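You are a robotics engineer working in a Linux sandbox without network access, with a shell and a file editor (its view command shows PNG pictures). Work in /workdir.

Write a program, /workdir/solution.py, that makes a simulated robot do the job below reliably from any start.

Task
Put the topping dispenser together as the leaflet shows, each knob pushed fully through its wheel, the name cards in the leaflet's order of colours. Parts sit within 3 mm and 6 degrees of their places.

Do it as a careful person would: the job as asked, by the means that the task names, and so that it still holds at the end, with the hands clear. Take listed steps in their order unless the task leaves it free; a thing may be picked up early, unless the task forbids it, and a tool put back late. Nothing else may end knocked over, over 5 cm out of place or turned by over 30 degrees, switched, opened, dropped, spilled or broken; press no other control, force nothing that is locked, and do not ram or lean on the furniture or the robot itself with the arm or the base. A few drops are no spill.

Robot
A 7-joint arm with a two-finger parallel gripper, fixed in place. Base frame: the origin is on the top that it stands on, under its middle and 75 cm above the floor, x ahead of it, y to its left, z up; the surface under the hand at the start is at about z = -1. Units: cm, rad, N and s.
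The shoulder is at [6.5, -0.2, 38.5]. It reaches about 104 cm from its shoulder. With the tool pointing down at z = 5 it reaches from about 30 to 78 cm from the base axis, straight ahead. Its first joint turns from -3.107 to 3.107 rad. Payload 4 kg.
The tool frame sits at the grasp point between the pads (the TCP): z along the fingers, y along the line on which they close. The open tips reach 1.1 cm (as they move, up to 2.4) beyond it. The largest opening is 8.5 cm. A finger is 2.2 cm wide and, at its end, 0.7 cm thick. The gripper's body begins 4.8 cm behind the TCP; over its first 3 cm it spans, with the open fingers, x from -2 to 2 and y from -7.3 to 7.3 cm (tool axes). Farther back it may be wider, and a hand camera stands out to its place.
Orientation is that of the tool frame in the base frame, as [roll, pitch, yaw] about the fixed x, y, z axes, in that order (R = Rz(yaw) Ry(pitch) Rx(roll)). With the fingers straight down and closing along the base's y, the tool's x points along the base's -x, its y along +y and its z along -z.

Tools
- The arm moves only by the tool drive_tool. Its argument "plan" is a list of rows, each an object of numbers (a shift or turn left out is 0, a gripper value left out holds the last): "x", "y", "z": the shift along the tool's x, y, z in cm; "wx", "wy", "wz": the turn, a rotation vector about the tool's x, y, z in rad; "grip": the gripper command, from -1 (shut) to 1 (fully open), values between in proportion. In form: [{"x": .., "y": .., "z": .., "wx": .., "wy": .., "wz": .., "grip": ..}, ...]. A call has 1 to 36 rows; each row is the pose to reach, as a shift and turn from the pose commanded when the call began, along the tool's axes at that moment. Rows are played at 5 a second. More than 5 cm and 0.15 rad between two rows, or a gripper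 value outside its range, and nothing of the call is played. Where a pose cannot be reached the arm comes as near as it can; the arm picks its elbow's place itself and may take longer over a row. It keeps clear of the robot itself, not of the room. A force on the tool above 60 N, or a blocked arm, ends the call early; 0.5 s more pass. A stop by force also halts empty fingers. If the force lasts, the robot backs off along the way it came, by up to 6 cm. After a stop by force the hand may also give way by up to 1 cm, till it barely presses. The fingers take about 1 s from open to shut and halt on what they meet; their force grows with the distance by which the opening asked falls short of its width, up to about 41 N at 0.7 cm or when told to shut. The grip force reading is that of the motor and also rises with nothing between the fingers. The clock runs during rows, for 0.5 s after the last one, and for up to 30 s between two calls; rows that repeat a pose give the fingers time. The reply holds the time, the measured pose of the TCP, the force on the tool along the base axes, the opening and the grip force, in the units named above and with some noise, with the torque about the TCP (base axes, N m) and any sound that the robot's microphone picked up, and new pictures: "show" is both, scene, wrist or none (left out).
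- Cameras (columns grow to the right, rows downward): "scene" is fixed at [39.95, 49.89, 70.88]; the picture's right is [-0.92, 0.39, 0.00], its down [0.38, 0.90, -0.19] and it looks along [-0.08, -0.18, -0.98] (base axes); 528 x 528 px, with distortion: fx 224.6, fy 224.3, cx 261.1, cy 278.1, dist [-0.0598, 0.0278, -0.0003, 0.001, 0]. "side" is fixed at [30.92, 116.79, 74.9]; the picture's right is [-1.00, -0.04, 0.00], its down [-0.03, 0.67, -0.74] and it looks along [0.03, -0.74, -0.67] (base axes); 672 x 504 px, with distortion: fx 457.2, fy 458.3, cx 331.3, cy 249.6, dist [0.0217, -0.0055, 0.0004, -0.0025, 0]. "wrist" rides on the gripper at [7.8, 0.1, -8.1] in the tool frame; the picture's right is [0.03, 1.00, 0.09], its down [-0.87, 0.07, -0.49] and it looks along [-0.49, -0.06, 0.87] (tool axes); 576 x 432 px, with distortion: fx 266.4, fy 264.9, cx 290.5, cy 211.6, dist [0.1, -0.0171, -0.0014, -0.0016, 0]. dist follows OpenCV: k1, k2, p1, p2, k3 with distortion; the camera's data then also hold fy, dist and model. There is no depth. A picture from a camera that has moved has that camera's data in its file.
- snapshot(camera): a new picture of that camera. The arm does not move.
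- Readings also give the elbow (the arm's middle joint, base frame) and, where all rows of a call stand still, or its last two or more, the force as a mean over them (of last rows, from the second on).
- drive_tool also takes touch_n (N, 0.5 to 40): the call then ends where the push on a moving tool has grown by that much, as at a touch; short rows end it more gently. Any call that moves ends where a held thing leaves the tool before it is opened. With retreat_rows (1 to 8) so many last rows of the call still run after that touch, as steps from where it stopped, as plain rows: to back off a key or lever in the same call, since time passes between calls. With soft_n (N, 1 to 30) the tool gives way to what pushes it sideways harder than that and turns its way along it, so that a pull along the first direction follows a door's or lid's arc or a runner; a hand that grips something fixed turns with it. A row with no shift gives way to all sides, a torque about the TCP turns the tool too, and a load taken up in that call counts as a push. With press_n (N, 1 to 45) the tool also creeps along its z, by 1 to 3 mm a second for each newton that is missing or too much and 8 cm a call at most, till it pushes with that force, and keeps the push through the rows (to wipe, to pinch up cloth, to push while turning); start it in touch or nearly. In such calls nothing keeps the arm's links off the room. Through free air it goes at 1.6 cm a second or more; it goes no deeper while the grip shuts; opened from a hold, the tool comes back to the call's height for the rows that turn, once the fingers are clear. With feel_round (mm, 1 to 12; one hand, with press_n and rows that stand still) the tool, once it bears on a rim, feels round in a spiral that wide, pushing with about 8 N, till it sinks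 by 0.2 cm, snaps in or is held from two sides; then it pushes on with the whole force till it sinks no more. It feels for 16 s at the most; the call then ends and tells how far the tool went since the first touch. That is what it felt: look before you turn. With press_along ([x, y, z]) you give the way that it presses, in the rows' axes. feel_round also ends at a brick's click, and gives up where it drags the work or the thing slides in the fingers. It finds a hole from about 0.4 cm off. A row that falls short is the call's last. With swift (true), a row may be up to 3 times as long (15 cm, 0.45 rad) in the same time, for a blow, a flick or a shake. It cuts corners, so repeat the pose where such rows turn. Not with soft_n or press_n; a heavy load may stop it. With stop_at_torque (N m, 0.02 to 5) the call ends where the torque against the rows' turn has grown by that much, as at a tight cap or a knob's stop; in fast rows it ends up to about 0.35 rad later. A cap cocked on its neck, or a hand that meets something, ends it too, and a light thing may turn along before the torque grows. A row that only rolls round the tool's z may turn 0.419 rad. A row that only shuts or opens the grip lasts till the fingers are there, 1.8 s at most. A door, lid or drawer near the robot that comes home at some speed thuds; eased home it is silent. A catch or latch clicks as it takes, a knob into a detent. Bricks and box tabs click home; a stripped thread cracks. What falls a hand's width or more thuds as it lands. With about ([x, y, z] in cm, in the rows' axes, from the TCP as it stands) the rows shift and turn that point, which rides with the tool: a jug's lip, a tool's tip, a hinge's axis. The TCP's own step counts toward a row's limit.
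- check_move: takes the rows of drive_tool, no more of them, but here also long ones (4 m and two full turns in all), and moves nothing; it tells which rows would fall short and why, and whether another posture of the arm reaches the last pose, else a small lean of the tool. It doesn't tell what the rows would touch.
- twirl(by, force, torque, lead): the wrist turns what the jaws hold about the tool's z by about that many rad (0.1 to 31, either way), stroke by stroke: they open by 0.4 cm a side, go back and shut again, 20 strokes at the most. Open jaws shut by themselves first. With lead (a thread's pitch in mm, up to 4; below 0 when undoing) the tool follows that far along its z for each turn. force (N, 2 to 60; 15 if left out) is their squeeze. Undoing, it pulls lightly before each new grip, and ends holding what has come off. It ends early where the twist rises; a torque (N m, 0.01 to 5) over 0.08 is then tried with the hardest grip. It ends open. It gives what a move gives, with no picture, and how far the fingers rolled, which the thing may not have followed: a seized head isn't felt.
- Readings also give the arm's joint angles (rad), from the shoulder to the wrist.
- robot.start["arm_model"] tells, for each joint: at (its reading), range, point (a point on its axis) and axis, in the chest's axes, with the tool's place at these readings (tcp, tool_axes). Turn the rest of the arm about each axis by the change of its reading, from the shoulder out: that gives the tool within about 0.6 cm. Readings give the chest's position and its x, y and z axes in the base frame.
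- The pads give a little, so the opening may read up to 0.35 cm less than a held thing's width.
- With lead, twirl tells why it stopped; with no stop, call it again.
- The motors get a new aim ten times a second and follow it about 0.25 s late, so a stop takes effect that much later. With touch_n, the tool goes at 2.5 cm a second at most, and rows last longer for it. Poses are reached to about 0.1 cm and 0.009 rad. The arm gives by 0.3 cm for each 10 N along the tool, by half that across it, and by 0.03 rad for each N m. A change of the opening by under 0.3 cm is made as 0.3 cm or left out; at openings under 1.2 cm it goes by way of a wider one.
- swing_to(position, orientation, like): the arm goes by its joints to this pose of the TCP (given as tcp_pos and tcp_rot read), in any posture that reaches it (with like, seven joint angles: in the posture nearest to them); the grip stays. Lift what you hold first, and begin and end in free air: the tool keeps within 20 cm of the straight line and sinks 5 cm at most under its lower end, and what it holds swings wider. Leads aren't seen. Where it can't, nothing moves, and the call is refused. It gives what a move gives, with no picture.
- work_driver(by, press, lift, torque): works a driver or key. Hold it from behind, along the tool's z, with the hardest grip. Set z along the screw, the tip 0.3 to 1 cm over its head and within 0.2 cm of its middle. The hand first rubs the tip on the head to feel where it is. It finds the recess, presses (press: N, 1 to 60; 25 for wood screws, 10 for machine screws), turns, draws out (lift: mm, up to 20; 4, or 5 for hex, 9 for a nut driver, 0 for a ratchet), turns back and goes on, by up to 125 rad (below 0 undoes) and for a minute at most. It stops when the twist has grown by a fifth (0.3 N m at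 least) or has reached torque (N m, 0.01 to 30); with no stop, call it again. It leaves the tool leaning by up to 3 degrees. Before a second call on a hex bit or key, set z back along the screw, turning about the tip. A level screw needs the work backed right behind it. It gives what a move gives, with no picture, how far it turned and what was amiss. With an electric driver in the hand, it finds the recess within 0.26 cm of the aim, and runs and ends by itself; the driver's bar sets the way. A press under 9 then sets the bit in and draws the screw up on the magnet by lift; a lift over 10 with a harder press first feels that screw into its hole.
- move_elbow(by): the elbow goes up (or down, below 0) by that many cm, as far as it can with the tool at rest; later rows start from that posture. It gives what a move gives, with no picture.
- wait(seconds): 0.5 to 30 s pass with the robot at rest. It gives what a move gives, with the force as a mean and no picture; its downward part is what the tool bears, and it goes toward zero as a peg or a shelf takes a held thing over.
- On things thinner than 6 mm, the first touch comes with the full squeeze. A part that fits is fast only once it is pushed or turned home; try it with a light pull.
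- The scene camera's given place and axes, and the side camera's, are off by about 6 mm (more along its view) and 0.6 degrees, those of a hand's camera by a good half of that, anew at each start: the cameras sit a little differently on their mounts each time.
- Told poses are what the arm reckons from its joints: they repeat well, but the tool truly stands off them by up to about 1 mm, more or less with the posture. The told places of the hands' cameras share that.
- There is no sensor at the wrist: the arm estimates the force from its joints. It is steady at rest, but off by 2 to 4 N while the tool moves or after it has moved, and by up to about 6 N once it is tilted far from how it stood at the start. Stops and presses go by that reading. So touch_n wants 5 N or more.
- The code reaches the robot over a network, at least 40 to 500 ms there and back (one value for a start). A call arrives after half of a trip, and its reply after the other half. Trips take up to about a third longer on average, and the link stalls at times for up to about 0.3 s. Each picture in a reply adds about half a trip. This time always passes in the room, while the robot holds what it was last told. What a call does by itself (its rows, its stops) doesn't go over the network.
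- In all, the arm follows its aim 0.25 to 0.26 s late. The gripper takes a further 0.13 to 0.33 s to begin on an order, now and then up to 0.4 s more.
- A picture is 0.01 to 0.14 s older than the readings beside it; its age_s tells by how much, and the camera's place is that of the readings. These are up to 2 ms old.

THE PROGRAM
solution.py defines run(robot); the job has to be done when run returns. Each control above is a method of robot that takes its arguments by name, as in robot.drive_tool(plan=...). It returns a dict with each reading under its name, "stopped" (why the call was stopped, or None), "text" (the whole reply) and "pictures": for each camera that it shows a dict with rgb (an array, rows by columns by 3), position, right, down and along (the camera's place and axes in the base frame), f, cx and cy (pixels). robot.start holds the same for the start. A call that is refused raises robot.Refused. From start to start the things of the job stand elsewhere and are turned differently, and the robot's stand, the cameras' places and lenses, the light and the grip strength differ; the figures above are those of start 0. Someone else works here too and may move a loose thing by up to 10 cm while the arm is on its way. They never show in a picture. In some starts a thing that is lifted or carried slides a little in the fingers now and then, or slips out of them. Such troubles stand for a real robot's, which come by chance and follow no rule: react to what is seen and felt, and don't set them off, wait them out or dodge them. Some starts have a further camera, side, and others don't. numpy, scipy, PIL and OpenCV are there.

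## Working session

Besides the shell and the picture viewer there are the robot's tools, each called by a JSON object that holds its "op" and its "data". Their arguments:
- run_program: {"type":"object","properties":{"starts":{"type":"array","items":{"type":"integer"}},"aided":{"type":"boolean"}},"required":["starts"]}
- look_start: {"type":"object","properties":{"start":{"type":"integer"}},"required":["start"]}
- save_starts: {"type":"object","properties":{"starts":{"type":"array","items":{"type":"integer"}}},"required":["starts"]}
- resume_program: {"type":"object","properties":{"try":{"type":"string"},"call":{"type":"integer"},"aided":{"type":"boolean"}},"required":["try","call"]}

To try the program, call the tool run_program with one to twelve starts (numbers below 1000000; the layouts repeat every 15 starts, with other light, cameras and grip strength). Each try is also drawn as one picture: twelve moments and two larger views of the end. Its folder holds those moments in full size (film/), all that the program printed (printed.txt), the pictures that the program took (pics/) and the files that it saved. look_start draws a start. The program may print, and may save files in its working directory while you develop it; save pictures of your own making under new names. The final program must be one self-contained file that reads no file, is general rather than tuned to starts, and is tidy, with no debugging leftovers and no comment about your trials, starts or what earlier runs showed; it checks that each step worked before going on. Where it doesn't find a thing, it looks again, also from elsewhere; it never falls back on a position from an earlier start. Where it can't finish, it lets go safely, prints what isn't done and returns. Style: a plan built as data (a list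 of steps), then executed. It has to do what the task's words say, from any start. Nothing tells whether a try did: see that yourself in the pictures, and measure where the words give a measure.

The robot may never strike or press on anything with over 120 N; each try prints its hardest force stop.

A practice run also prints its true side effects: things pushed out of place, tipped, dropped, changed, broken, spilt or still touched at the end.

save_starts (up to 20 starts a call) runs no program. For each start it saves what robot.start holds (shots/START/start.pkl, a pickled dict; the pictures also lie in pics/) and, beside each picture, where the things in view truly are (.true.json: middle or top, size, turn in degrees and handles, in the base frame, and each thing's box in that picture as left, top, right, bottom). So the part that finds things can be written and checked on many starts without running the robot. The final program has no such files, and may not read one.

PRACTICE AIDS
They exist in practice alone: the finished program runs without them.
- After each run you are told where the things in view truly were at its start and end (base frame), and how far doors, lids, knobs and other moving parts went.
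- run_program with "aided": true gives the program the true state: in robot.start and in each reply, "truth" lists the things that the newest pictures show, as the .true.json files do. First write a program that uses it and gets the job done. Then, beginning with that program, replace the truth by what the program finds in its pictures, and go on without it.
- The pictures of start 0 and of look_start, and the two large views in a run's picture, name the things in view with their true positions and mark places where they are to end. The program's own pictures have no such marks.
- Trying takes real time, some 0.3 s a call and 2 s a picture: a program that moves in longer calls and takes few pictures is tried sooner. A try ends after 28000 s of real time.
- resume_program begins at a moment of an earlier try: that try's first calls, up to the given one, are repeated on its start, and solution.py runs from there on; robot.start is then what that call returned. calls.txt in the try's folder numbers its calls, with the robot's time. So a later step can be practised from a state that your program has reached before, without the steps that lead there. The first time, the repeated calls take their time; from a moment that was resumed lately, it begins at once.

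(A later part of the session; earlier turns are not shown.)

```bash
cd /workdir; cat src/f_kinds.py src/g_bench.py src/h_hand.py
```

```text
# ----------------------------------------------------------------------------------------------
# How each kind of thing lies, is taken and goes in
# ----------------------------------------------------------------------------------------------

@dataclass(eq=False)
class Grasp:
    pose: np.ndarray  # of the tool, in the thing's frame
    width: float  # on which the fingers close
    opening: float  # with which they come
    cost: float


def pinches(contact, across, width, opening, depth, leans, copies=(np.eye(4),), cost=0.0):
    """Grasps that close along across on a contact, which then lies depth behind the fingertips.

    The fingers point down, leaned about the line on which they close by each of the leans (degrees).
    """
    grasps = []
    for lean, side, copy in itertools.product(leans, (1, -1), copies):
        along = rotation(across * lean * DEG) @ -Z
        pose = frame(contact - (tip_reach(width) - depth) * along, np.c_[np.cross(side * across, along), side * across, along])
        grasps.append(Grasp(copy @ pose, width, opening, cost))
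    return grasps


def pokes(contact, leans):
    """Tool poses at which the edge of the shut fingertips, leading along y, touches a contact."""
    edge = np.array([1.1, 0, tip_reach(0) - 0.45])
    return [frame(contact) @ turn(X, lean * DEG) @ turn(Z, math.pi / 2) @ POINTING_DOWN @ frame(-edge) @ side
            for lean in leans for side in turns(Z, 2)]


def lying(shape, *attitudes):
    """Each attitude, raised so that the shape rests on z = 0."""
    return [moved(attitude, -Z * apply(attitude, shape.corners)[:, 2].min()) for attitude in attitudes]


def both(first, second):
    return [a @ b for a in first for b in second]


@dataclass(eq=False)
class Kind:
    name: str
    shape: Shape
    hull: Shape  # what others keep clear of
    yaws: range  # degrees at which a search tries it
    rests: list = field(default_factory=lambda: [np.eye(4)])  # how it can lie on the table; the usual way first
    sign: Shape = None  # what a search looks for, if not all of it
    lookalikes: list = field(default_factory=lambda: [np.eye(4)])  # turns that a search doesn't tell apart
    twins: list = field(default_factory=lambda: [np.eye(4)])  # turns that leave it as it is
    glances: int = 2  # in how many views a search tries each spot
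    wobble: float = 0.3  # degrees by which it may lie off level
    margin: float = 0.4
    grasps: list = ()
    squeeze: float = 1.0  # cm by which the opening asked falls short of its width
    count: int = 3
    host: "Kind" = None
    seat: tuple = (0, 0, 0)  # its place in the host's frame
    way_in: tuple = (0, 0, 0)  # from where it is let go to where it is just free of the host
    short: tuple = (0, 0, 0)  # from its place to where it is let go; the rest is a push
    pushes: list = ()  # tool poses at which the shut fingers touch it for that push


def make_kinds():
    quarter, half = math.pi / 2, math.pi
    every_lean, upright = range(-180, 180, 15), np.eye(4)
    stand = Kind("stand", stand_shape(), Shape([box(17, 4.6, (0, STAND_TOP)), box(17, (-7.2, 0), (6.2, RAIL_TOP)),
                                                box(17, (-7.2, 0), (0, 0.4))]), range(0, 360, 8),
                 lookalikes=[shift(k * PITCH) for k in (0, -1, 1)], margin=0.15, count=1)
    tray = Kind("tray", tray_shape(), tray_shape(), range(0, 360, 10), margin=0.0,
                lookalikes=[upright, shift(y=-11.2) @ turn(Z, half)], count=1)
    leaflet = Kind("leaflet", leaflet_shape(), Shape([prism([(0, 0), (15, 26.3), (20, 26.3), (20, 0)], 0, 20.7)], 2),
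                   range(0, 360, 8), sign=leaflet_shape((0, 20.7), (0, 9.5)), glances=3, margin=1.0, count=1)

    catcher = Kind("crumb catcher", catcher_shape(), Shape([box(14.85, 5.6, (0, 1.6))]), range(0, 180, 6),
                   twins=turns(Z, 2), grasps=pinches(-5.45 * Y + 1.15 * Z, Y, 0.3, 2.4, 0.6, [0], turns(Z, 2)),
                   count=1, host=stand, seat=(0, -2.55, STAND_FLOOR), short=(0, -4.5, 0.2), way_in=(0, -5.7, 0),
                   pushes=pokes((0, -5.6, 0.7), [10, 17]))

    shape = chute_shape()
    walls = mirrored([box((2.5, 2.8), 2.8, (SPIGOT, CHUTE_TOP))], X) + mirrored([box(2.5, (2, 2.8), (SPIGOT, 6.3)),
                                                                               box(2.5, (2.5, 2.8), (6.3, CHUTE_TOP))], Y)
    chute = Kind("chute", shape, Shape(walls + [box(2.1, 1.6, (0, SPIGOT))]), range(0, 360, 15),
                 lying(shape, upright, turn(X, quarter), turn(X, half)), lookalikes=turns(Z, 4)[:2], twins=turns(Z, 2),
                 grasps=pinches(4.5 * Z, X, 5.6, 7.2, 1.2, every_lean, turns(Z, 4)[:2]),
                 host=stand, seat=(0, 0, STAND_TOP - SPIGOT), way_in=(0, 0, SPIGOT))

    shape = wheel_shape()
    wheel = Kind("wheel", shape, Shape([prism(polygon(2.3, 6), 1, 1.85), box(0.8, 2.4, 0.8)]), range(0, 180, 20),
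                 lying(shape, upright, turn(X, quarter)), lookalikes=turns(Z, 12)[:6],
                 twins=both(turns(Z, 2), turns(Y, 6)),
                 grasps=pinches(1.95 * Z, X, 2.45, 4.0, 0.65, range(-30, 31, 10), turns(Y, 6))
                 + pinches(0 * Z, Y, 4.8, 6.4, 0.9, every_lean, cost=1.0),
                 host=chute, seat=(0, 0, AXLE_HEIGHT), way_in=(0, 0, 3.6))

    shape = knob_shape()
    knob = Kind("knob", shape, Shape([prism(polygon(1.7, 8), 1, (-4.35, -2.4)), box(0.5, (-2.4, KNOB_TIP), 0.5)]),
                range(0, 360, 12), lying(shape, turn(X, -11 * DEG), turn(X, quarter)), twins=turns(Y, 6),
                lookalikes=[shift(y=KNOB_HEAD) @ turn(Z, k * 14 * DEG) @ shift(y=-KNOB_HEAD) for k in range(-3, 4)],
                wobble=2.5, margin=0.2,
                grasps=pinches(KNOB_HEAD * Y + 1.3 * Z, Y, 1.95, 3.1, 0.5, [0], turns(Y, 36)),
                host=chute, seat=(0, -2.8 - KNOB_SHOULDER, AXLE_HEIGHT), short=(0, -1.0, 0), way_in=(0, -4.7, 0),
                pushes=pokes((0, -4.35, 0), [10, 20, 30]))

    shape = hopper_shape()
    hopper = Kind("hopper", shape, Shape([box(3.25, 3.25, (0, 2)), box(4.3, 4.3, (2, HOPPER_TOP))]), range(0, 360, 15),
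                  lying(shape, upright, turn(X, quarter), turn(X, half)), twins=turns(Z, 4), glances=3, margin=0.3,
                  grasps=pinches(-4.15 * Y + 10 * Z, Y, 0.3, 2.6, 1.5, range(-50, 51, 10), turns(Z, 4)),
                  host=chute, seat=(0, 0, CHUTE_TOP - COLLAR_DEPTH), way_in=(0, 0, COLLAR_DEPTH))

    shape = lid_shape()
    lid = Kind("lid", shape, Shape([box(4.4, 4.4, (0, 1.3)), box(1.2, 1.2, (1.3, 3.3))]), range(0, 360, 15),
               lying(shape, upright, turn(X, half - 24 * DEG)), twins=turns(Z, 4),
               grasps=pinches(2.7 * Z, X, 2.4, 4.4, 0.85, range(-20, 21, 10), turns(Z, 24)[:12]),
               host=hopper, seat=(0, 0, HOPPER_TOP - LIP), way_in=(0, 0, LIP))

    cards = {}
    for colour, rgb in CARD_COLOURS.items():
        shape = card_shape(rgb)
        cards[colour] = Kind(colour + " card", shape, card_shape(rgb), range(0, 360, 12),
                             lying(shape, upright, turn(X, quarter)), twins=turns(Z, 2), margin=0.1,
                             grasps=pinches(2.75 * Z, X, 5.6, 6.4, 0.7, range(-60, 61, 5)), squeeze=0.3, count=1,
                             host=stand, seat=(0, SLOT_Y, RAIL_TOP - 1.3), way_in=(0, 0, 1.3))
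    return stand, tray, leaflet, catcher, chute, wheel, knob, hopper, lid, cards


STAND, TRAY, LEAFLET, CATCHER, CHUTE, WHEEL, KNOB, HOPPER, LID, CARDS = make_kinds()
ROBOT_PIECES = [box((-10, 12.5), (-12.5, 21.7), (-2, 11)), prism(polygon(5.2, 8) + SHOULDER[:2], 2, (11, 33)),
                prism(polygon(3.5, 8) + (-4.5, 17.2), 2, (11, 90))]
ROBOT = Kind("robot", Shape([Piece(piece.corners, finish=VAGUE) for piece in ROBOT_PIECES]), Shape(ROBOT_PIECES, 2),
             range(0), margin=0.8)

# ----------------------------------------------------------------------------------------------
# What is known to be on the table
# ----------------------------------------------------------------------------------------------

class Part(Body):
    def __init__(self, kind, pose):
        super().__init__(kind.shape, pose)
        self.kind, self.bay = kind, None

    @property
    def middle(self):
        return apply(self.place, self.kind.hull.middle)


class Room:
    """The hulls that the hand and what it holds have to keep clear of."""

    def __init__(self, parts, floor):
        self.floor, self.hulls = floor, [part.kind.hull for part in parts]
        self.inverses = [inverse(part.place) for part in parts]
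        self.margins = [part.kind.margin if part.on is None else 0.0 for part in parts]
        self.middles = np.array([apply(part.place, part.kind.hull.middle) for part in parts])
        self.radii = np.array([hull.radius for hull in self.hulls]) + self.margins

    def gap(self, pose, shape, most=2.0):
        """The least room round a shape at a pose, up to most."""
        most = min((shape.corners @ pose[2, :3]).min() + pose[2, 3] - self.floor, most)
        for k in np.flatnonzero(shape.distance(apply(inverse(pose), self.middles)) - self.radii < most):
            most = self.hulls[k].gap(shape, self.inverses[k] @ pose, most + self.margins[k]) - self.margins[k]
        return most


class Bench:
    """The things on the table, as the pictures have shown them."""

    SURE = 0.45

    def __init__(self):
        self.parts, self.stand, self.table = [Part(ROBOT, np.eye(4))], None, -1.0
        self.headroom = 0.0  # kept over the table for things that haven't been found yet

    def of(self, kind):
        return [part for part in self.parts if part.kind is kind]

    def loose(self, kind):
        return [part for part in self.of(kind) if part.on is None]

    def missing(self, kind):
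        return kind.count - len(self.of(kind))

    def fitted(self, kind, bay):
        return next((part for part in self.of(kind) if part.bay == bay), None)

    def host(self, kind, bay):
        return self.stand if kind.host is STAND else self.fitted(kind.host, bay)

    def seat(self, kind, bay):
        """Where a part of a kind belongs in a bay."""
        return self.host(kind, bay).place @ shift(bay * PITCH if kind.host is STAND else 0) @ frame(kind.seat)

    def room(self, *leave_out):
        return Room([part for part in self.parts if part not in leave_out], self.table + self.headroom)

    def level(self):
        """Sets the stand level, and takes the table's height from it."""
        self.stand.pose = frame(self.stand.pose[:3, 3]) @ turn(Z, heading(self.stand.pose))
        self.table = self.stand.pose[2, 3]

    def tiles(self, x, y, size):
        """The middles of squares that cover a stretch of the table, given in the stand's frame."""
        ticks = [np.linspace(low + size / 2, high - size / 2, math.ceil((high - low) / size)) for low, high in (x, y)]
        return apply(self.stand.pose, [(a, b, 0) for k, a in enumerate(ticks[0]) for b in ticks[1][::(-1) ** k]])

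    def best_views(self, views, middle, radius, count):
        """The views that show a patch nearest, steepest and least hidden."""
        def badness(view):
            sight = view.pose[:3, 3] - middle
            return np.linalg.norm(sight) / min(unit(sight)[2], 0.9) ** 3 * (6 - 5 * view.share_seen(patch, screens))

        patch = middle + np.c_[np.vstack([polygon(radius, 10), polygon(radius / 2, 5)]), np.zeros(15)]
        screens = [part for part in self.parts if part.kind in (ROBOT, STAND, LEAFLET)]
        return sorted((view for view in views if view.shows(view.project(middle))), key=badness)[:count]

    def settle(self, part, views, height=0.1, lookalikes=(np.eye(4),)):
        """Fits a loose part to some views, starting from each of some turns. Returns how well it agrees."""
        def belief(cm, degrees):
            return Belief(part, (cm, cm, height), (part.kind.wobble, part.kind.wobble, degrees), frame(part.middle))

        start, guesses, outcomes = part.pose, [], [(0.0, part.pose)]
        for lookalike in lookalikes:
            part.pose = start @ lookalike
            guesses.append((seek(views, belief(0.5, min(30 / part.shape.radius, 10)), self.parts), part.pose))
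        for share, part.pose in sorted(guesses, key=lambda guess: -guess[0])[:2]:
            if share > 0.35:
                seek(views, belief(0.25, 15 / part.shape.radius), self.parts, 8)
                outcomes.append((fit([(view, part) for view in views], [belief(0.5, 5)], self.parts), part.pose))
        agreement, part.pose = max(outcomes, key=lambda outcome: outcome[0])
        return agreement

    def overlaps(self, part):
        return any(np.linalg.norm(other.middle - part.middle) < 2.2
                   or other.kind.hull.distance(apply(inverse(other.place), [part.middle]))[0] < 0
                   for other in self.parts if other is not part and other.kind is not TRAY)

    def search(self, kind, views, spots, slide, rests=None, count=1, height=0.1):
        """Looks for things of a kind round some spots, and adds up to count of them."""
        sign, candidates = kind.sign or kind.shape, []
        for spot, rest in itertools.product(spots, rests or kind.rests[:1]):
            body = Body(sign, moved(rest, (*(spot - apply(rest, sign.middle))[:2], self.table)))
            for view in self.best_views(views, apply(body.pose, sign.middle), 0.7 * (slide + sign.radius), kind.glances):
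                candidates += matches(view, body, distinct_yaws(kind, rest), slide, self.parts)
        tried, found = [], []
        for likeness, pose in sorted(candidates, key=lambda candidate: -candidate[0]):
            part = Part(kind, pose)
            if len(tried) < 5 + 4 * count and not self.overlaps(part) and \
                    all(cm > 0.7 or rad > 0.2 for cm, rad in (apart(pose, other) for other in tried)):
                tried.append(pose)
                nearest = self.best_views(views, apply(pose, sign.middle), sign.radius, 3)
                found.append((self.settle(part, nearest, height, kind.lookalikes), likeness, part))
        added = []
        for agreement, likeness, part in sorted(found, key=lambda entry: -entry[0] ** 2 * entry[1]):
            if agreement > self.SURE and len(added) < count and not self.overlaps(part):
                part.merit = agreement, likeness
                added.append(part)
                self.parts.append(part)
        return added


def distinct_yaws(kind, rest):
    """The kind's yaws, without those at which it would look as at an earlier one."""
    repeats = [rotation_vector((rest @ twin @ inverse(rest))[:3, :3]) for twin in kind.twins]
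    period = min([abs(w[2]) for w in repeats if abs(w[2]) > 0.1 and math.hypot(*w[:2]) < 0.01] + [2 * math.pi])
    return [yaw * DEG for yaw in kind.yaws if yaw * DEG < period - 0.01]

# ----------------------------------------------------------------------------------------------
# The hand: where it may go, and what its camera sees
# ----------------------------------------------------------------------------------------------

SIGHT = rotation(-15 * DEG * Y) @ Z  # between the fingertips and the top of the picture, in the tool frame
LEANS = [np.eye(4)] + [turn(rotation(Z * way * DEG) @ X, lean * DEG)
                       for lean in (15, 30, 45) for way in range(0, 360, 45)]
ATTITUDES = both(turns(Z, 16), [POINTING_DOWN @ lean for lean in LEANS])


def within_reach(pose):
    """The pose, drawn in or pushed out as far as the arm needs."""
    out = pose[:3, 3] - WRIST_TO_TCP * pose[:3, 2] - SHOULDER
    radius = math.hypot(*out[:2])
    wanted = min(max(radius, 16.0), math.sqrt(max(72.0 ** 2 - out[2] ** 2, 16.0 ** 2)))
    return moved(pose, out * (1, 1, 0) * (wanted / radius - 1))


class Hand:
    ROOMY = 1.5

    def __init__(self, robot, bench):
        self.arm, self.bench, self.camera = Arm(robot), bench, Camera()
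        self.mount = inverse(self.arm.pose) @ told_pose(robot.start["pictures"]["wrist"])
        self.held = None

    def gap(self, pose, room):
        """The room round the hand and what it holds."""
        gap = room.gap(pose, hand_shape(round(self.arm.opening, 1)))
        return gap if self.held is None else room.gap(pose @ self.held.pose, self.held.kind.hull, gap)

    def route(self, goal):
        """The two corners of the lowest clear way to a pose that leads up, across and down."""
        room, start, now = self.bench.room(), self.arm.pose, self.arm.posture
        needs = [min(self.gap(pose, room), self.ROOMY) - 0.2 for pose in (start, goal)]
        for height in (0, 8, 13, 18, 24, 30, 36, 44):
            up, down = (pose if pose[2, 3] > height else within_reach(moved(pose, Z * (height - pose[2, 3])))
                        for pose in (start, goal))
            first, last = now + wrapped(joints_for(up) - now), joints_for(down)
            legs = steps_between(start, up, 3), sweep(first, last), steps_between(down, goal, 3)
            across = min(needs) if apart(start, goal)[0] < 4 else self.ROOMY - 0.2
            if strain(last) < math.inf and all(self.gap(pose, room) > need for leg, need in
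                                               zip(legs, (needs[0], across, needs[1])) for pose in leg):
                return up, down
        raise Trouble("there is no clear way for the hand")

    def go(self, goal):
        arm = self.arm
        up, down = self.route(goal)
        if not ((up is arm.pose or arm.follow([up])) and arm.swing(down) and (down is goal or arm.follow([goal], 3, 1))):
            raise Trouble(f"the arm didn't get there ({arm.stopped or 'out of reach'})")

    def look(self):
        picture = self.arm.robot.snapshot(camera="wrist")["pictures"]["wrist"]
        tool = told_pose(picture) @ inverse(self.mount)
        return View(picture, self.camera, [Body(finger_shape(round(self.arm.opening, 1)), tool)])

    def look_at(self, target, distance, dislike):
        """Looks at a point from the free pose that is least disliked."""
        room, now, options = self.bench.room(), self.arm.posture, []
        for attitude in ATTITUDES:
            pose = moved(attitude, target - attitude[:3, :3] @ (self.mount[:3, 3] + distance * SIGHT))
            joints = joints_for(pose)
            if strain(joints) < math.inf:
                options.append((dislike(pose) + 0.3 * strain(joints) + 0.1 * np.abs(joints - now).max(), pose))
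        for _, pose in sorted(options, key=lambda option: option[0]):
            if self.gap(pose, room) > self.ROOMY:
                self.go(pose)
                return self.look()
        raise Trouble("the camera can't be brought into place")


def along(direction):
    """Dislikes poses by how far their line of sight is from a direction."""
    return lambda pose: np.linalg.norm(pose[:3, :3] @ SIGHT - unit(np.array(direction, float)))


def unlike(earlier):
    """Dislikes poses by how like they are to one of some earlier ones."""
    return lambda pose: -min((np.linalg.norm(pose[2, :3] - other[2, :3]) + 0.5 * np.linalg.norm(pose[:2, 0] - other[:2, 0])
                              + np.linalg.norm(pose[:2, 2] - other[:2, 2]) for other in earlier), default=0)
```

```bash
cd /workdir; cat src/i_survey.py src/j_choice.py src/k_job.py src/l_run.py
```

```text
# ----------------------------------------------------------------------------------------------
# The first look round
# ----------------------------------------------------------------------------------------------

BAYS = (-1, 0, 1)
WORK_AREA = (-52, 60), (-42, 24)  # in the stand's frame


class Survey:
    def __init__(self, hand):
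        self.hand, self.bench, self.views = hand, hand.bench, []

    def take_stock(self):
        bench = self.bench
        bench.headroom = 29.0
        self.find_stand()
        self.overlook(33, 42, -Z)
        self.calibrate()
        if not self.find([LEAFLET], lambda kind: (bench.tiles((-30, 66), (-6, 44), 28), 14)):
            raise Trouble("the leaflet wasn't found")
        bench.headroom = 13.0
        self.circle_stand()
        self.calibrate()
        self.find([TRAY, CATCHER, LID, CHUTE, WHEEL, HOPPER], self.anywhere)
        bench.headroom = 0.0
        for tray in bench.of(TRAY):
            for direction in ((0, 0.6, -1), (0, -0.4, -1)):
                self.glance(tray.middle, 26, along(tray.pose[:3, :3] @ direction))
            self.find([*CARDS.values(), KNOB], self.on_tray)

    def glance(self, target, distance, dislike):
        with contextlib.suppress(Trouble):
            self.views.append(self.hand.look_at(target, distance, dislike))

    def overlook(self, spacing, distance, direction):
        for spot in self.bench.tiles(*WORK_AREA, spacing):
            self.glance(spot, distance, along(self.bench.stand.pose[:3, :3] @ direction))

    def circle_stand(self):
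        poses = []
        for bay in (0, 1, 1, 0, -1, -1):
            self.glance(apply(self.bench.stand.pose, (bay * 7, -2, 7)), 24, unlike(poses))
            poses.append(self.hand.arm.pose)

    def find_stand(self):
        """Sweeps high over the table till the stand shows."""
        bench, side = self.bench, math.copysign(1, self.hand.arm.pose[1, 3])
        spots = [SHOULDER + rotation(Z * bearing * DEG) @ (32 * X) for bearing in range(-80, 81, 40)]
        for bearing in (25, 60, -25, 0, -60, 90, -90):
            facing = frame(SHOULDER * (1, 1, 0)) @ turn(Z, side * bearing * DEG)
            self.hand.go(facing @ shift(46, 0, 40) @ turn(Z, side * 90 * DEG) @ turn(Y, -15 * DEG) @ POINTING_DOWN)
            self.views.append(self.hand.look())
            for stand in bench.search(STAND, self.views[-1:], spots, 14, height=0.8):
                self.glance(stand.middle, 42, along(-Z))
                if bench.settle(stand, self.views[-1:], 0.8, STAND.lookalikes) > 0.6:
                    bench.stand = stand
                    return bench.level()
                bench.parts.remove(stand)
        raise Trouble("the stand wasn't found")

    def calibrate(self):
        """Finds the camera's error of mounting and the table's height from all views of the stand."""
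        bench = self.bench
        beliefs = [Belief(bench.stand, 1.5, (0.02, 0.02, 3)), Belief(self.hand.camera, (0.3, 0.3, 0.6), 0.4)]
        for reaches in ((16, 12, 8, 5), (8, 4, 2.5, 2)):
            agreement = fit([(view, bench.stand) for view in self.views], beliefs, bench.parts, reaches)
        if agreement < bench.SURE:
            raise Trouble("the stand can't be made out")
        bench.level()

    def anywhere(self, kind):
        slide = 14 if kind.shape.radius > 10 else 7
        return self.bench.tiles(*WORK_AREA, 2 * slide), slide

    def on_tray(self, kind):
        y, z, slide = (-7, 2.25, 4.5) if kind is KNOB else (0, 0.4, 2)
        return apply(self.bench.of(TRAY)[0].pose, [(x, y, 0) for x in (-7.6, 0, 7.6)]), slide, [shift(z=z)]

    def find(self, kinds, where):
        """Searches the views for all things of some kinds, and takes more views while some are missing."""
        for direction in (None, (0.3, 0.4, -1), (-0.3, -0.3, -1)):
            if direction:
                self.overlook(25, 36, direction)
            for kind in kinds:
                if self.bench.missing(kind):
                    self.bench.search(kind, self.views, *where(kind), count=self.bench.missing(kind))
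            if not any(map(self.bench.missing, kinds)):
                return True
        return False

    def read_colours(self):
        """The cards' colours in the leaflet's picture from above, from left to right."""
        def hue(colour):
            return np.log(colour) - np.log(colour).mean()

        def colour_at(x, y, half_width):
            patch = np.stack([*np.meshgrid(np.linspace(-half_width, half_width, 25) + x, np.linspace(-0.15, 0.15, 5) + y),
                              np.zeros((5, 25))], -1)
            return np.median(sample(view.rgb, view.project(apply(leaflet.pose @ LEAFLET_PAGE, patch))).mean(0), 0) + 1

        leaflet, = self.bench.of(LEAFLET)
        for direction, distance in (((0, 0.6, -1), 22), ((0.3, 0.4, -1), 19), ((-0.3, 0.9, -1), 25), ((0, 0.2, -1), 30)):
            self.glance(apply(leaflet.pose @ LEAFLET_PAGE, LEAFLET_STRIPS[1]), distance,
                        along(leaflet.pose[:3, :3] @ direction))
            view = self.views[-1]
            self.bench.settle(leaflet, [view] + self.bench.best_views(self.views[:-1], leaflet.middle, 15, 2))
            grey = np.median([colour_at(x, y, 0.6) for x, y, _ in np.array(LEAFLET_STRIPS[:2]) + 2.8 * X], 0)
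            hues = [hue(colour_at(x, y, 1.2) / grey) for x, y, _ in LEAFLET_STRIPS]
            for order in itertools.permutations(CARD_COLOURS):
                if all(seen @ unit(hue(CARD_COLOURS[name])) > max(0.75 * np.linalg.norm(seen), 0.04)
                       for seen, name in zip(hues, order)):
                    return order
        raise Trouble("the leaflet's order of colours can't be read")

# ----------------------------------------------------------------------------------------------
# Choosing a part, a grasp and a way round to put it
# ----------------------------------------------------------------------------------------------

HOVER, LIFT, STANDOFF = 7.0, 2.5, 3.0


@dataclass
class Transfer:
    part: Part
    grasp: Grasp
    twin: np.ndarray
    cost: float


def backed(tool, cm=HOVER):
    return tool @ shift(z=-cm)


def release_opening(grasp):
    return max(grasp.width + 0.7, 1.3)


def effort(tool, offset):
    """How awkward it is to be at a pose, to back off from it and to move from it by an offset."""
    if tilt(tool) > 62 * DEG:
        return math.inf
    return 3 * tilt(tool) ** 2 + max(strain(joints_for(pose)) for pose in (tool, backed(tool), moved(tool, offset)))


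def crowding(tool, offset, opening, room):
    """How near the hand comes to things meanwhile."""
    gap = 0.8
    for pose in (tool, *(backed(tool, cm) for cm in (1, 2.5, 4.5, HOVER)), moved(tool, offset / 2), moved(tool, offset)):
        gap = room.gap(pose, hand_shape(round(opening, 1)), gap)
        if gap < 0.08:
            return math.inf
    return 2 * (0.8 - gap) ** 2


def best_transfer(bench, parts, goal, way_out, twins):
    """The easiest way to bring one of some parts to a goal in one grasp, or None."""
    options, takes, puts = [], {}, {}
    for grasp in parts[0].kind.grasps:
        starts = [(effort(part.place @ grasp.pose, LIFT * Z), part) for part in parts]
        if min(cost for cost, _ in starts) < math.inf:
            ends = [(effort(goal @ twin @ grasp.pose, way_out), twin) for twin in twins]
            options += [Transfer(part, grasp, twin, grasp.cost + start + end) for start, part in starts
                        for end, twin in ends if start + end < math.inf]
    best, rooms = None, {part: bench.room(part) for part in parts}
    for option in sorted(options, key=lambda option: option.cost):
        if best and option.cost > best.cost:
            break
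        part, grasp = option.part, option.grasp
        take, put = part.place @ grasp.pose, goal @ option.twin @ grasp.pose
        if (part, grasp) not in takes:
            takes[part, grasp] = crowding(take, LIFT * Z, grasp.opening, rooms[part])
        if takes[part, grasp] < math.inf:
            key = put.round(3).tobytes(), grasp.width
            if key not in puts:
                puts[key] = crowding(put, way_out, release_opening(grasp), rooms[part])
            option.cost += takes[part, grasp] + puts[key] + 0.03 * np.abs(joints_for(take) - joints_for(put)).max()
            if option.cost < (best.cost if best else math.inf):
                best = option
    return best

# ----------------------------------------------------------------------------------------------
# Fitting one part
# ----------------------------------------------------------------------------------------------

@dataclass
class Step:
    kind: Kind
    bay: int

    def __str__(self):
        return f"{self.kind.name} ({('middle', 'right', 'left')[self.bay]})"


class Fitter:
    def __init__(self, hand):
        self.hand, self.arm, self.bench = hand, hand.arm, hand.bench

    def goal(self, step):
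        """Where the part is let go, and the way out from there till it is just free."""
        seat = self.bench.seat(step.kind, step.bay)
        return seat @ frame(step.kind.short), seat[:3, :3] @ step.kind.way_in

    def choose(self, step):
        goal, way_out = self.goal(step)
        transfer = best_transfer(self.bench, self.bench.loose(step.kind), goal, way_out + STANDOFF * unit(way_out),
                                 step.kind.twins)
        if transfer is None:
            raise Trouble("no grasp brings it there")
        return transfer

    def do(self, step):
        transfer = self.choose(step)
        self.take(transfer.part, transfer.grasp)
        self.bring(step, transfer.twin)
        self.insert(step, transfer.twin)
        self.let_go(transfer.grasp)
        transfer.part.ride(self.bench.stand)
        transfer.part.bay = step.bay
        if step.kind.pushes:
            self.push_home(step, transfer.part)
        return self.measure(step, transfer.part)

    def take(self, part, grasp):
        arm, hand, bench = self.arm, self.hand, self.bench
        arm.set_opening(grasp.opening)
        hand.go(backed(part.place @ grasp.pose))
        before = part.pose
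        if bench.settle(part, [hand.look()], 0.05) < bench.SURE:
            part.pose = before
            raise Trouble("it isn't where it was")
        tool = part.place @ grasp.pose
        if not arm.follow([backed(tool, HOVER - 1.5), tool], touch_n=9):
            raise Trouble("the fingers met something")
        arm.set_opening(grasp.width - part.kind.squeeze)
        if not -0.5 < arm.opening - grasp.width < 0.3:
            raise Trouble("the fingers didn't close on it")
        bench.parts.remove(part)
        off = difference(tool, arm.pose) * (1, 0, 1, 0, 1, 0)
        part.pose, hand.held = inverse(nudged(grasp.pose, off)), part
        arm.follow([moved(arm.pose, LIFT * Z)], 0.8, rest=1)
        self.see_held(hand.look())

    def see_held(self, view):
        """Finds how the held part sits between the fingers."""
        part = self.hand.held
        part.on = view.riders[0]
        belief = Belief(part, (0.15, 0.04, 0.15), (0.7, 3, 0.7), np.eye(4))
        seek([view], belief, self.bench.parts)
        return fit([(view, part)], [belief], self.bench.parts)

    def see_host(self, view, step):
        """Finds the stand, and the part on it that takes the step's."""
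        bench, host = self.bench, self.bench.host(step.kind, step.bay)
        stand, others = bench.stand, bench.parts + [self.hand.held] * (self.hand.held is not None)
        stand.pose = frame((*stand.pose[:2, 3], bench.table)) @ turn(Z, heading(stand.pose))
        belief = Belief(stand, (0.2, 0.2, 0.06), (0.1, 0.1, 0.7))
        seek([view], belief, others)
        agreement = fit([(view, stand)], [belief], others)
        if host is not stand:
            belief = Belief(host, (0.1, 0.1, 0.03), (0.3, 0.3, 1.5))
            seek([view], belief, others, 8)
            agreement = fit([(view, host)], [belief], others)
        return agreement

    def tool_for(self, step, twin, standoff=None):
        """The tool pose that has the held part at its goal, or free of its host by a standoff."""
        goal, way_out = self.goal(step)
        if standoff is not None:
            goal = moved(goal, way_out + standoff * unit(way_out))
        return goal @ twin @ inverse(self.hand.held.pose)

    def bring(self, step, twin):
        self.hand.go(self.tool_for(step, twin, STANDOFF))
        for _ in range(3):
            view = self.hand.look()
            self.see_held(view)
            self.see_host(view, step)
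            tool = self.tool_for(step, twin, 0.5)
            cm, rad = apart(self.arm.pose, tool)
            if cm < 0.15 and rad < 0.02:
                break
            self.arm.follow([tool], rest=1, touch_n=9)

    def insert(self, step, twin):
        tool = self.tool_for(step, twin)
        self.arm.follow([self.tool_for(step, twin, 0.4)], rest=1)
        self.arm.follow([self.tool_for(step, twin, 0.3), tool], 0.2, touch_n=8)
        if apart(self.arm.pose, tool)[0] > 0.35:
            raise Trouble("it didn't go in")

    def let_go(self, grasp):
        part, self.hand.held = self.hand.held, None
        part.pose, part.on = self.arm.pose @ part.pose, None
        self.bench.parts.append(part)
        self.arm.set_opening(release_opening(grasp))
        self.arm.follow([backed(self.arm.pose, 1), backed(self.arm.pose, 2.5), backed(self.arm.pose)], 2.5, rest=1)

    def push_home(self, step, part):
        arm, kind = self.arm, step.kind
        arm.set_opening(0)
        seat, room = self.bench.seat(kind, step.bay), self.bench.room(part)
        back = seat[:3, 1] * (kind.short[1] - 1.0)
        poke = min(kind.pushes, key=lambda poke: effort(seat @ poke, back) + crowding(seat @ poke, back, 0, room)
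                   + 0.05 * np.abs(joints_for(seat @ poke) - arm.posture).max())
        self.hand.go(backed(moved(seat @ poke, back), 3))
        self.measure(step, part)
        tool = self.bench.seat(kind, step.bay) @ poke
        arm.follow([moved(tool, back)], touch_n=9)
        arm.follow([moved(tool, 0.08 * seat[:3, 1])], 0.25, touch_n=9)
        arm.follow([moved(tool, -seat[:3, 1]), backed(moved(tool, -seat[:3, 1]), 5)], 2.5, rest=1)

    def measure(self, step, part):
        """Looks at a part that was put in; returns how well it shows and how far it is off its seat."""
        view = self.hand.look()
        self.see_host(view, step)
        seat = self.bench.seat(step.kind, step.bay)
        belief = Belief(part, 0.15, 2, part.pose @ frame(part.shape.middle))
        start, outcomes = part.pose, []
        for share in np.arange(0, 1.01, 0.25) if step.kind.pushes else [0]:
            part.pose = moved(start, share * (apply(inverse(self.bench.stand.pose), seat[:3, 3]) - start[:3, 3]))
            belief.pose = part.pose
            seek([view], belief, self.bench.parts)
            outcomes.append((fit([(view, part)], [belief], self.bench.parts), part.pose))
        agreement, part.pose = max(outcomes, key=lambda outcome: outcome[0])
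        return agreement, min((difference(seat, part.place @ twin) for twin in step.kind.twins),
                              key=lambda off: np.linalg.norm(off[3:]))

# ----------------------------------------------------------------------------------------------
# The job
# ----------------------------------------------------------------------------------------------

def make_plan(colours):
    """The leaflet's steps, in its order."""
    return ([Step(CATCHER, 0)] + [Step(kind, bay) for kind in (CHUTE, WHEEL, KNOB, HOPPER, LID) for bay in BAYS]
            + [Step(CARDS[colour], bay) for bay, colour in zip(BAYS, colours)])
```

```bash
cd /workdir; cat dev/lib.py dev/harness.py dev/t2.py; ls runs/012_start7 runs/012_start7/mine | head -40
```

```text
import os
for _k in ("OMP_NUM_THREADS","OPENBLAS_NUM_THREADS"): os.environ[_k]="1"
import glob,pickle,json,sys,os
from PIL import Image
_src=''.join(open(f).read() for f in sorted(glob.glob('/workdir/src/*.py')))
import hashlib
_f=f'/tmp/src_{hashlib.md5(_src.encode()).hexdigest()[:4]}.py'; open(_f,'w').write(_src)
exec(compile(_src,_f,'exec'))
np.set_printoptions(precision=3,suppress=True,linewidth=170)
def tool_of(o): return frame(o['tcp_pos'],Rotation.from_euler('xyz',o['tcp_rot']).as_matrix())
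def pkv(run,n,cam):
    f=glob.glob(f'/workdir/runs/{run}*/m_{n:02d}_*.pkl')[0]
    o=pickle.load(open(f,'rb'))
    v=View(list(o['pictures'].values())[0],cam,[Body(Shape(fingers(o['gripper_width']),0.25),tool_of(o))]); v.o=o; v.name=f.split('/')[-1]
    return v
def overlay(view,bodies,others=(),sc=2,crop=True,gamma=0.8):
    im=cv2.resize(view.rgb,None,fx=sc,fy=sc,interpolation=cv2.INTER_CUBIC); im=(255*(im/255.)**gamma).astype(np.uint8)
    allp=[]
    for b in bodies:
        o=Outline(view,b,others,most=2000)
        if not len(o.points): continue
        o.search(2.5); r=o.residuals()[0]; px=o.locate()[1]; allp.append(px)
        for p,s,m in zip(px,o.strength,r):
            col=(255,0,0) if s==0 else (0,255,0) if abs(m)<0.7 else (255,255,0)
            q=(p+0.5)*sc-0.5
            cv2.circle(im,(int(round(q[0])),int(round(q[1]))),1,col,-1)
    if crop and allp:
        a=np.vstack(allp); lo=np.maximum(a.min(0)-25,0)*sc; hi=(a.max(0)+25)*sc
        im=im[int(lo[1]):int(hi[1]),int(lo[0]):int(hi[0])]
    return np.ascontiguousarray(im)
def mont(ims,cols,sc,out):
    ims=[cv2.resize(i,None,fx=sc,fy=sc,interpolation=cv2.INTER_CUBIC if sc>1 else cv2.INTER_AREA) if sc!=1 else i for i in ims]
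    rows=[ims[i:i+cols] for i in range(0,len(ims),cols)]
    W=np.zeros((sum(max(i.shape[0] for i in r) for r in rows),max(sum(i.shape[1] for i in r) for r in rows),3),np.uint8); y=0
    for r in rows:
        x=0
        for i in r: W[y:y+i.shape[0],x:x+i.shape[1]]=i; x+=i.shape[1]
        y+=max(i.shape[0] for i in r)
    Image.fromarray(W).save('/workdir/v/'+out)
def plane(v,pose,ax,at,ur,vr,s=40,grid=1.0,gamma=0.7):
    """view rectified on the plane axis ax = at of pose; first other axis to the right, second upward"""
    a=np.arange(ur[0],ur[1],1/s);b=np.arange(vr[1],vr[0],-1/s)
    A,B=np.meshgrid(a,b); P=np.insert(np.stack([A,B],-1),ax,at,axis=-1)
    uv=v.project(apply(pose,P)).astype(np.float32)
    im=cv2.remap(v.rgb,uv[...,0],uv[...,1],cv2.INTER_CUBIC); im=(255*(im/255.)**gamma).astype(np.uint8)
    xs=np.arange(np.ceil(ur[0]/grid)*grid,ur[1],grid); ys=np.arange(np.ceil(vr[0]/grid)*grid,vr[1],grid)
    for x in xs:
        for y in ys:
            cv2.drawMarker(im,(int(round((x-ur[0])*s)),int(round((vr[1]-y)*s))),(255,0,255) if abs(x)<1e-6 or abs(y)<1e-6 else (255,255,0),cv2.MARKER_CROSS,5,1)
        cv2.putText(im,f'{x:g}',(int((x-ur[0])*s)-4,12),0,0.4,(255,0,0),1)
    for y in ys: cv2.putText(im,f'{y:g}',(1,int((vr[1]-y)*s)+4),0,0.4,(255,0,0),1)
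    return im
def edge_report(sight,others=(),reach=4,minn=6):
    """per straight edge: the 2-dof offset that the views ask for"""
    G={}
    for v,b in sight:
        o=Outline(v,b,others,most=5000)
        if not len(o.points): continue
        o.search(reach); r,J,_=o.residuals()
        for p,t,s,m,j in zip(o.points,o.tangents,o.strength,r,J):
            if s<0.3: continue
            t=t*np.sign(t[np.abs(t).argmax()]); base=p-t*(p@t)
            G.setdefault((tuple(t.round(2)+0.),tuple(base.round(2)+0.)),[]).append((m,*j[:3]))
    for k,L in sorted(G.items()):
        if len(L)<minn: continue
        L=np.array(L); w=np.ones(len(L))
        for _ in range(6):
            N=L[:,1:].T@(L[:,1:]*w[:,None])+np.eye(3)*4; d=np.linalg.solve(N,L[:,1:].T@(L[:,0]*w)); w=1/(1+((L[:,0]-L[:,1:]@d)/0.5)**2)
        print(np.array(k[0]),np.array(k[1]),'n',len(L),'->',(np.array(k[1])+d).round(2),'sd',np.sqrt(np.diag(np.linalg.inv(N))).round(2))
def rest(x,y,z,yaw): return shift(x,y,z)@turn(Z,yaw*DEG)
def truth(s):
    T={}
    for f in glob.glob(f'/workdir/shots/{s%15}/pics/*.true.json'):
        for t in json.load(open(f))['things']: T[(t['name'],tuple(t['centre']))]=t
    return list(T.values())
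def true_stand(s):
    t=[t for t in truth(s) if 'stand' in t['name']][0]
    return rest(t['centre'][0],t['centre'][1],t['foot_top_z'][0],t['yaw'])@shift(0,1.3,0)

KINDS={k.name:k for k in [STAND,TRAY,LEAFLET,CATCHER,CHUTE,WHEEL,KNOB,HOPPER,LID,ROBOT,*CARDS.values()]}
class Proxy:
    """records the calls"""
    def __init__(s,robot,n=0): s.r=robot; s.start=robot.start; s.Refused=robot.Refused; s.n=n; s.log=open('log.txt','w',buffering=1); s.rec=open('rec.pkl','wb'); s.dump('start',{},robot.start); s.t=0
    def dump(s,name,kw,o):
        if 'wrist' in o.get('pictures',{}): os.makedirs('mine',exist_ok=True); cv2.imwrite(f'mine/{s.n:03d}.png',np.asarray(o['pictures']['wrist']['rgb'],np.uint8)[...,::-1],[cv2.IMWRITE_PNG_COMPRESSION,1])
        o=dict(o); o['pictures']={c:{k:v for k,v in p.items() if k!='rgb'} for c,p in o.get('pictures',{}).items()}
        pickle.dump((s.n,name,kw,o),s.rec); s.rec.flush()
    def say(s,*a): print(f'[{s.n} {s.t:.0f}s]',*a,file=s.log)
    def __getattr__(s,name):
        def call(**kw):
            o=getattr(s.r,name)(**kw); s.n+=1; s.dump(name,kw,o); s.t=o.get('time',s.t)
            if name!='snapshot':
                s.say('   ',name,len(kw.get('plan',[])),{k:v for k,v in kw.items() if k!='plan'} or '',np.round(o['tcp_pos'],2),'F',o['force'],'w',o['gripper_width'],o['grip_force'],o['stopped'] or '')
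            return o
        return call
def records(run):
    d=glob.glob(f'/workdir/runs/{run}*')[0]; f=open(d+'/rec.pkl','rb'); R={}
    while True:
        try: n,name,kw,o=pickle.load(f)
        except EOFError: return d,R
        R[n]=(name,kw,o)
def picture(d,R,n):
    p=dict(R[n][2]['pictures']['wrist']); p['rgb']=np.array(Image.open(f'{d}/mine/{n:03d}.png').convert('RGB')); return p
def all_views(run,cam):
    d,R=records(run); mount=inverse(tool_of(R[0][2]))@told_pose(R[0][2]['pictures']['wrist']); V={}; w=8.5
    for n,(name,kw,o) in R.items():
        w=o.get('gripper_width',w)
        if name=='snapshot':
            p=picture(d,R,n); V[n]=View(p,cam,[Body(finger_shape(round(w,1)),told_pose(p)@inverse(mount))]); V[n].n=n
    return V
def calibrated(run):
    s=int(run.split('start')[1]); cam=Camera(); B=Bench(); V=all_views(run,cam); vs=list(V.values())[:22]
    B.stand=Part(STAND,true_stand(s)); B.parts.append(B.stand)
    bel=[Belief(B.stand,1.5,(0.02,0.02,3)),Belief(cam,(0.3,0.3,0.6),0.4)]
    for r in ((16,12,8,5),(8,4,2.5,2)): a=fit([(v,B.stand) for v in vs],bel,B.parts,r)
    B.level(); return s,cam,B,V
def true_parts(s,kind,table):
    z={'wheel':2.05,'knob':2.25,'card':0.4}.get(kind.name.split()[-1],0)
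    return [Part(kind,rest(*t['centre'][:2],table+z,t['yaw'])) for t in truth(s) if t['name'].endswith(kind.name.split()[-1])]
from lib import *
import lib,traceback,time
R=None
def fmt(d): return ' '.join(f'{x:.2f}' for x in d[:3])+' / '+' '.join(f'{x/DEG:.1f}' for x in d[3:])
def name(t): return getattr(getattr(t,'kind',None),'name',type(t).__name__)
def save_state(h,tag,**extra):
    B=h.bench
    pickle.dump(dict(parts=[(p.kind.name,p.pose,p.bay,p.on is not None) for p in B.parts],table=B.table,cam=h.camera.pose,mount=h.mount,grip=h.arm.grip,
        reply={k:v for k,v in h.arm.reply.items() if k!='pictures'},held=h.held and (h.held.kind.name,h.held.pose),**extra),open(f'mine/{tag}.pkl','wb'))
def load_state(f,robot=None):
    S=pickle.load(open(f,'rb')); B=Bench(); B.parts=[Part(KINDS[n],p) for n,p,_,_ in S['parts']]; B.table=S['table']
    B.stand=(B.of(STAND)+[None])[0]
    for p,(_,_,bay,on) in zip(B.parts,S['parts']): p.bay=bay; p.on=B.stand if on else None
    h=Hand.__new__(Hand); h.bench=B; h.camera=Camera(); h.camera.pose=S['cam']; h.mount=S['mount']; h.held=S['held'] and Part(KINDS[S['held'][0]],S['held'][1])
    h.arm=Arm.__new__(Arm); h.arm.robot=robot; h.arm.grip=S['grip']; h.arm.note(dict(S['reply'],stopped=None))
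    return h,S
def instrument(r):
    def wrap(cls,m,after):
        f=getattr(cls,m)
        def g(self,*a,**k):
            post=after(self,*a)
            try: out=f(self,*a,**k)
            except Trouble as t:
                if not getattr(t,'said',0): r.say('TROUBLE in',m,repr(t)); t.said=1
                raise
            if post: post(out)
            return out
        setattr(cls,m,g)
    def held(s,v,*a):
        p=s.hand.held.pose
        return lambda o:(r.say('  held',o and round(o,2),fmt(difference(inverse(s.hand.held.pose),inverse(p)))),save_state(s.hand,f'{r.n:03d}'))
    def host(s,v,step):
        st=s.bench.stand; h=s.bench.host(step.kind,step.bay); a,b=st.pose,h.pose
        return lambda o:(r.say('  host',o and round(o,2),'stand',fmt(difference(a,st.pose)),'| '+fmt(difference(b,h.pose)) if h is not st else ''),save_state(s.hand,f'{r.n:03d}'))
    def settle(s,part,views,*a):
        p=part.pose
        if part in s.parts: return lambda o:(r.say('  settle',part.kind.name,round(o,2),fmt(difference(p,part.pose))),save_state(r.hand,f'{r.n:03d}'))
    wrap(Fitter,'see_held',held); wrap(Fitter,'see_host',host); wrap(Bench,'settle',settle)
    wrap(Fitter,'measure',lambda s,step,*a:lambda o:(r.say('  measure',round(o[0],2),fmt(o[1])),save_state(s.hand,f'{r.n:03d}')))
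    wrap(Fitter,'take',lambda s,p,g:r.say(' take',p.kind.name,p.place[:3,3].round(1),'tilt',round(tilt(p.place@g.pose)/DEG),'w',g.width))
    def ins(s,step,twin,*a):
        tool=s.tool_for(step,twin); r.say(' insert tilt',round(tilt(tool)/DEG),tool[:3,3].round(2)); seat=s.bench.seat(step.kind,step.bay)
        return lambda o:r.say(' inserted',(s.arm.pose[:3,3]-tool[:3,3])@seat[:3,:3])
    wrap(Fitter,'insert',ins)
    wrap(Bench,'search',lambda s,k,*a:lambda o:r.say(' search',k.name,[(p.middle.round(0).tolist(),np.round(getattr(p,'merit',0),2).tolist()) for p in o],f'cpu {time.process_time():.0f}'))
    wrap(Hand,'go',lambda *a:None); wrap(Hand,'look_at',lambda *a:None)
    wrap(Hand,'look',lambda s:lambda o:save_state(s,f'{r.n:03d}'))
def scene_at(run,n):
    """the view of call n, with the state after its fits"""
    d,R=records(run); h,S=load_state(f'{d}/mine/{n:03d}.pkl'); p=picture(d,R,n)
    v=View(p,h.camera,[Body(finger_shape(round(h.arm.opening,1)),told_pose(p)@inverse(h.mount))]); v.n=n
    if h.held: h.held.on=v.riders[0]
    return h,v
def show(run,ns,cols=3,sc=0.9,out='a.png',zoom=1,raw=False):
    ims=[]
    for n in ns:
        r=run
        if isinstance(n,tuple): r,n=n
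        h,v=scene_at(r,n); P=h.bench.parts+[h.held]*bool(h.held)
        im=overlay(v,[] if raw else [p for p in P if p.kind not in (ROBOT,LEAFLET)],P,sc=zoom,crop=False)
        if zoom>1:
            c=np.int32(v.project(apply(v.riders[0].pose,(0,0,4)))*zoom); x,y=np.clip(c-(288,216),0,np.array(im.shape[1::-1])-(576,432)); im=np.ascontiguousarray(im[y:y+432,x:x+576])
        cv2.putText(im,f'{r} {n}',(5,20),0,0.6,(255,0,255),2); ims.append(im)
    mont(ims,cols,sc,out)
from lib import *
import time
for run in sys.argv[1:]:
    s=int(run.split('start')[1])
    cam=Camera(); B=Bench(); V=all_views(run,cam); vs=list(V.values())
    log=open(glob.glob(f'/workdir/runs/{run}/log.txt')[0]).readlines()
    no=[int(l[1:].split()[0]) for l in log if 'overlooked' in l][0]; far=[v for n,v in V.items() if n<=no]
    t0=time.time()
    spots=[apply(frame(SHOULDER*(1,1,0))@turn(Z,k*40*DEG),(32,0,0)) for k in range(-2,3)]
    for k in range(1,8):
        if B.search(STAND,vs[k-1:k],spots,14,height=0.8): break
    B.stand,=B.of(STAND); B.level()
    bel=[Belief(B.stand,1.5,(0.02,0.02,3)),Belief(cam,(0.3,0.3,0.6),0.4)]
    fit([(v,B.stand) for v in far],bel,B.parts); B.level()
    print(s,'stand',k,difference(true_stand(s),B.stand.pose),difference(np.eye(4),cam.pose),round(time.time()-t0,1))
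    def rep(name,L):
        global t0
        out=[]
        for p in L:
            mid=apply(p.pose,p.shape.middle)
            d=min([(np.linalg.norm(mid[:2]-t['centre'][:2]),wrapped(heading(p.pose)/DEG-t['yaw'],90 if name in('lid','hopper') else 180)) for t in truth(s) if t['name'].endswith(p.kind.name.split()[-1])]+[(99,0)])
            out.append(f'{p.merit[0]:.2f}/{p.merit[1]:.2f}'+(f'[{d[0]:.1f} {d[1]:.0f}]' if d[0]<2 else f'({mid[0]:.0f},{mid[1]:.0f},{heading(p.pose)/DEG:.0f})'))
        print('  ',name,f'{time.time()-t0:.0f}s',*out,end=';'); t0=time.time()
    t0=time.time()
    rep('leaflet',B.search(LEAFLET,far,B.tiles((-30,66),(-6,44),28),14,height=0.6))
    for r in ((16,12,8,5),(8,4,2.5,2)): a=fit([(v,B.stand) for v in vs],bel,B.parts,r)
    B.level(); print('  cal',round(a,2),difference(true_stand(s),B.stand.pose),difference(np.eye(4),cam.pose))
    for kind,n,sl in ((TRAY,1,14),(CATCHER,1,14),(LID,4,7),(CHUTE,4,7),(WHEEL,4,7),(HOPPER,4,7)):
        rep(kind.name,B.search(kind,vs,B.tiles(*WORK_AREA,2*sl),sl,count=n))
    for T in B.of(TRAY):
        rep('knob',B.search(KNOB,vs,apply(T.pose,[(x,-7,0) for x in (-7.6,0,7.6)]),4.5,[shift(z=2.25)],4))
        for c,k in CARDS.items(): rep(c,B.search(k,vs,apply(T.pose,[(x,0,0) for x in (-7.6,0,7.6)]),2,[shift(z=0.4)]))
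    print()
runs/012_start7:
calls.txt
film
film.png
log.txt
mine
pics
printed.txt
rec.pkl
solution.py

runs/012_start7/mine:
000.png
003.pkl
003.png
005.pkl
005.png
007.pkl
007.png
009.pkl
009.png
012.pkl
012.png
014.pkl
014.png
016.pkl
016.png
018.pkl
018.png
020.pkl
020.png
022.pkl
022.png
024.pkl
024.png
026.pkl
026.png
031.pkl
031.png
034.pkl
```

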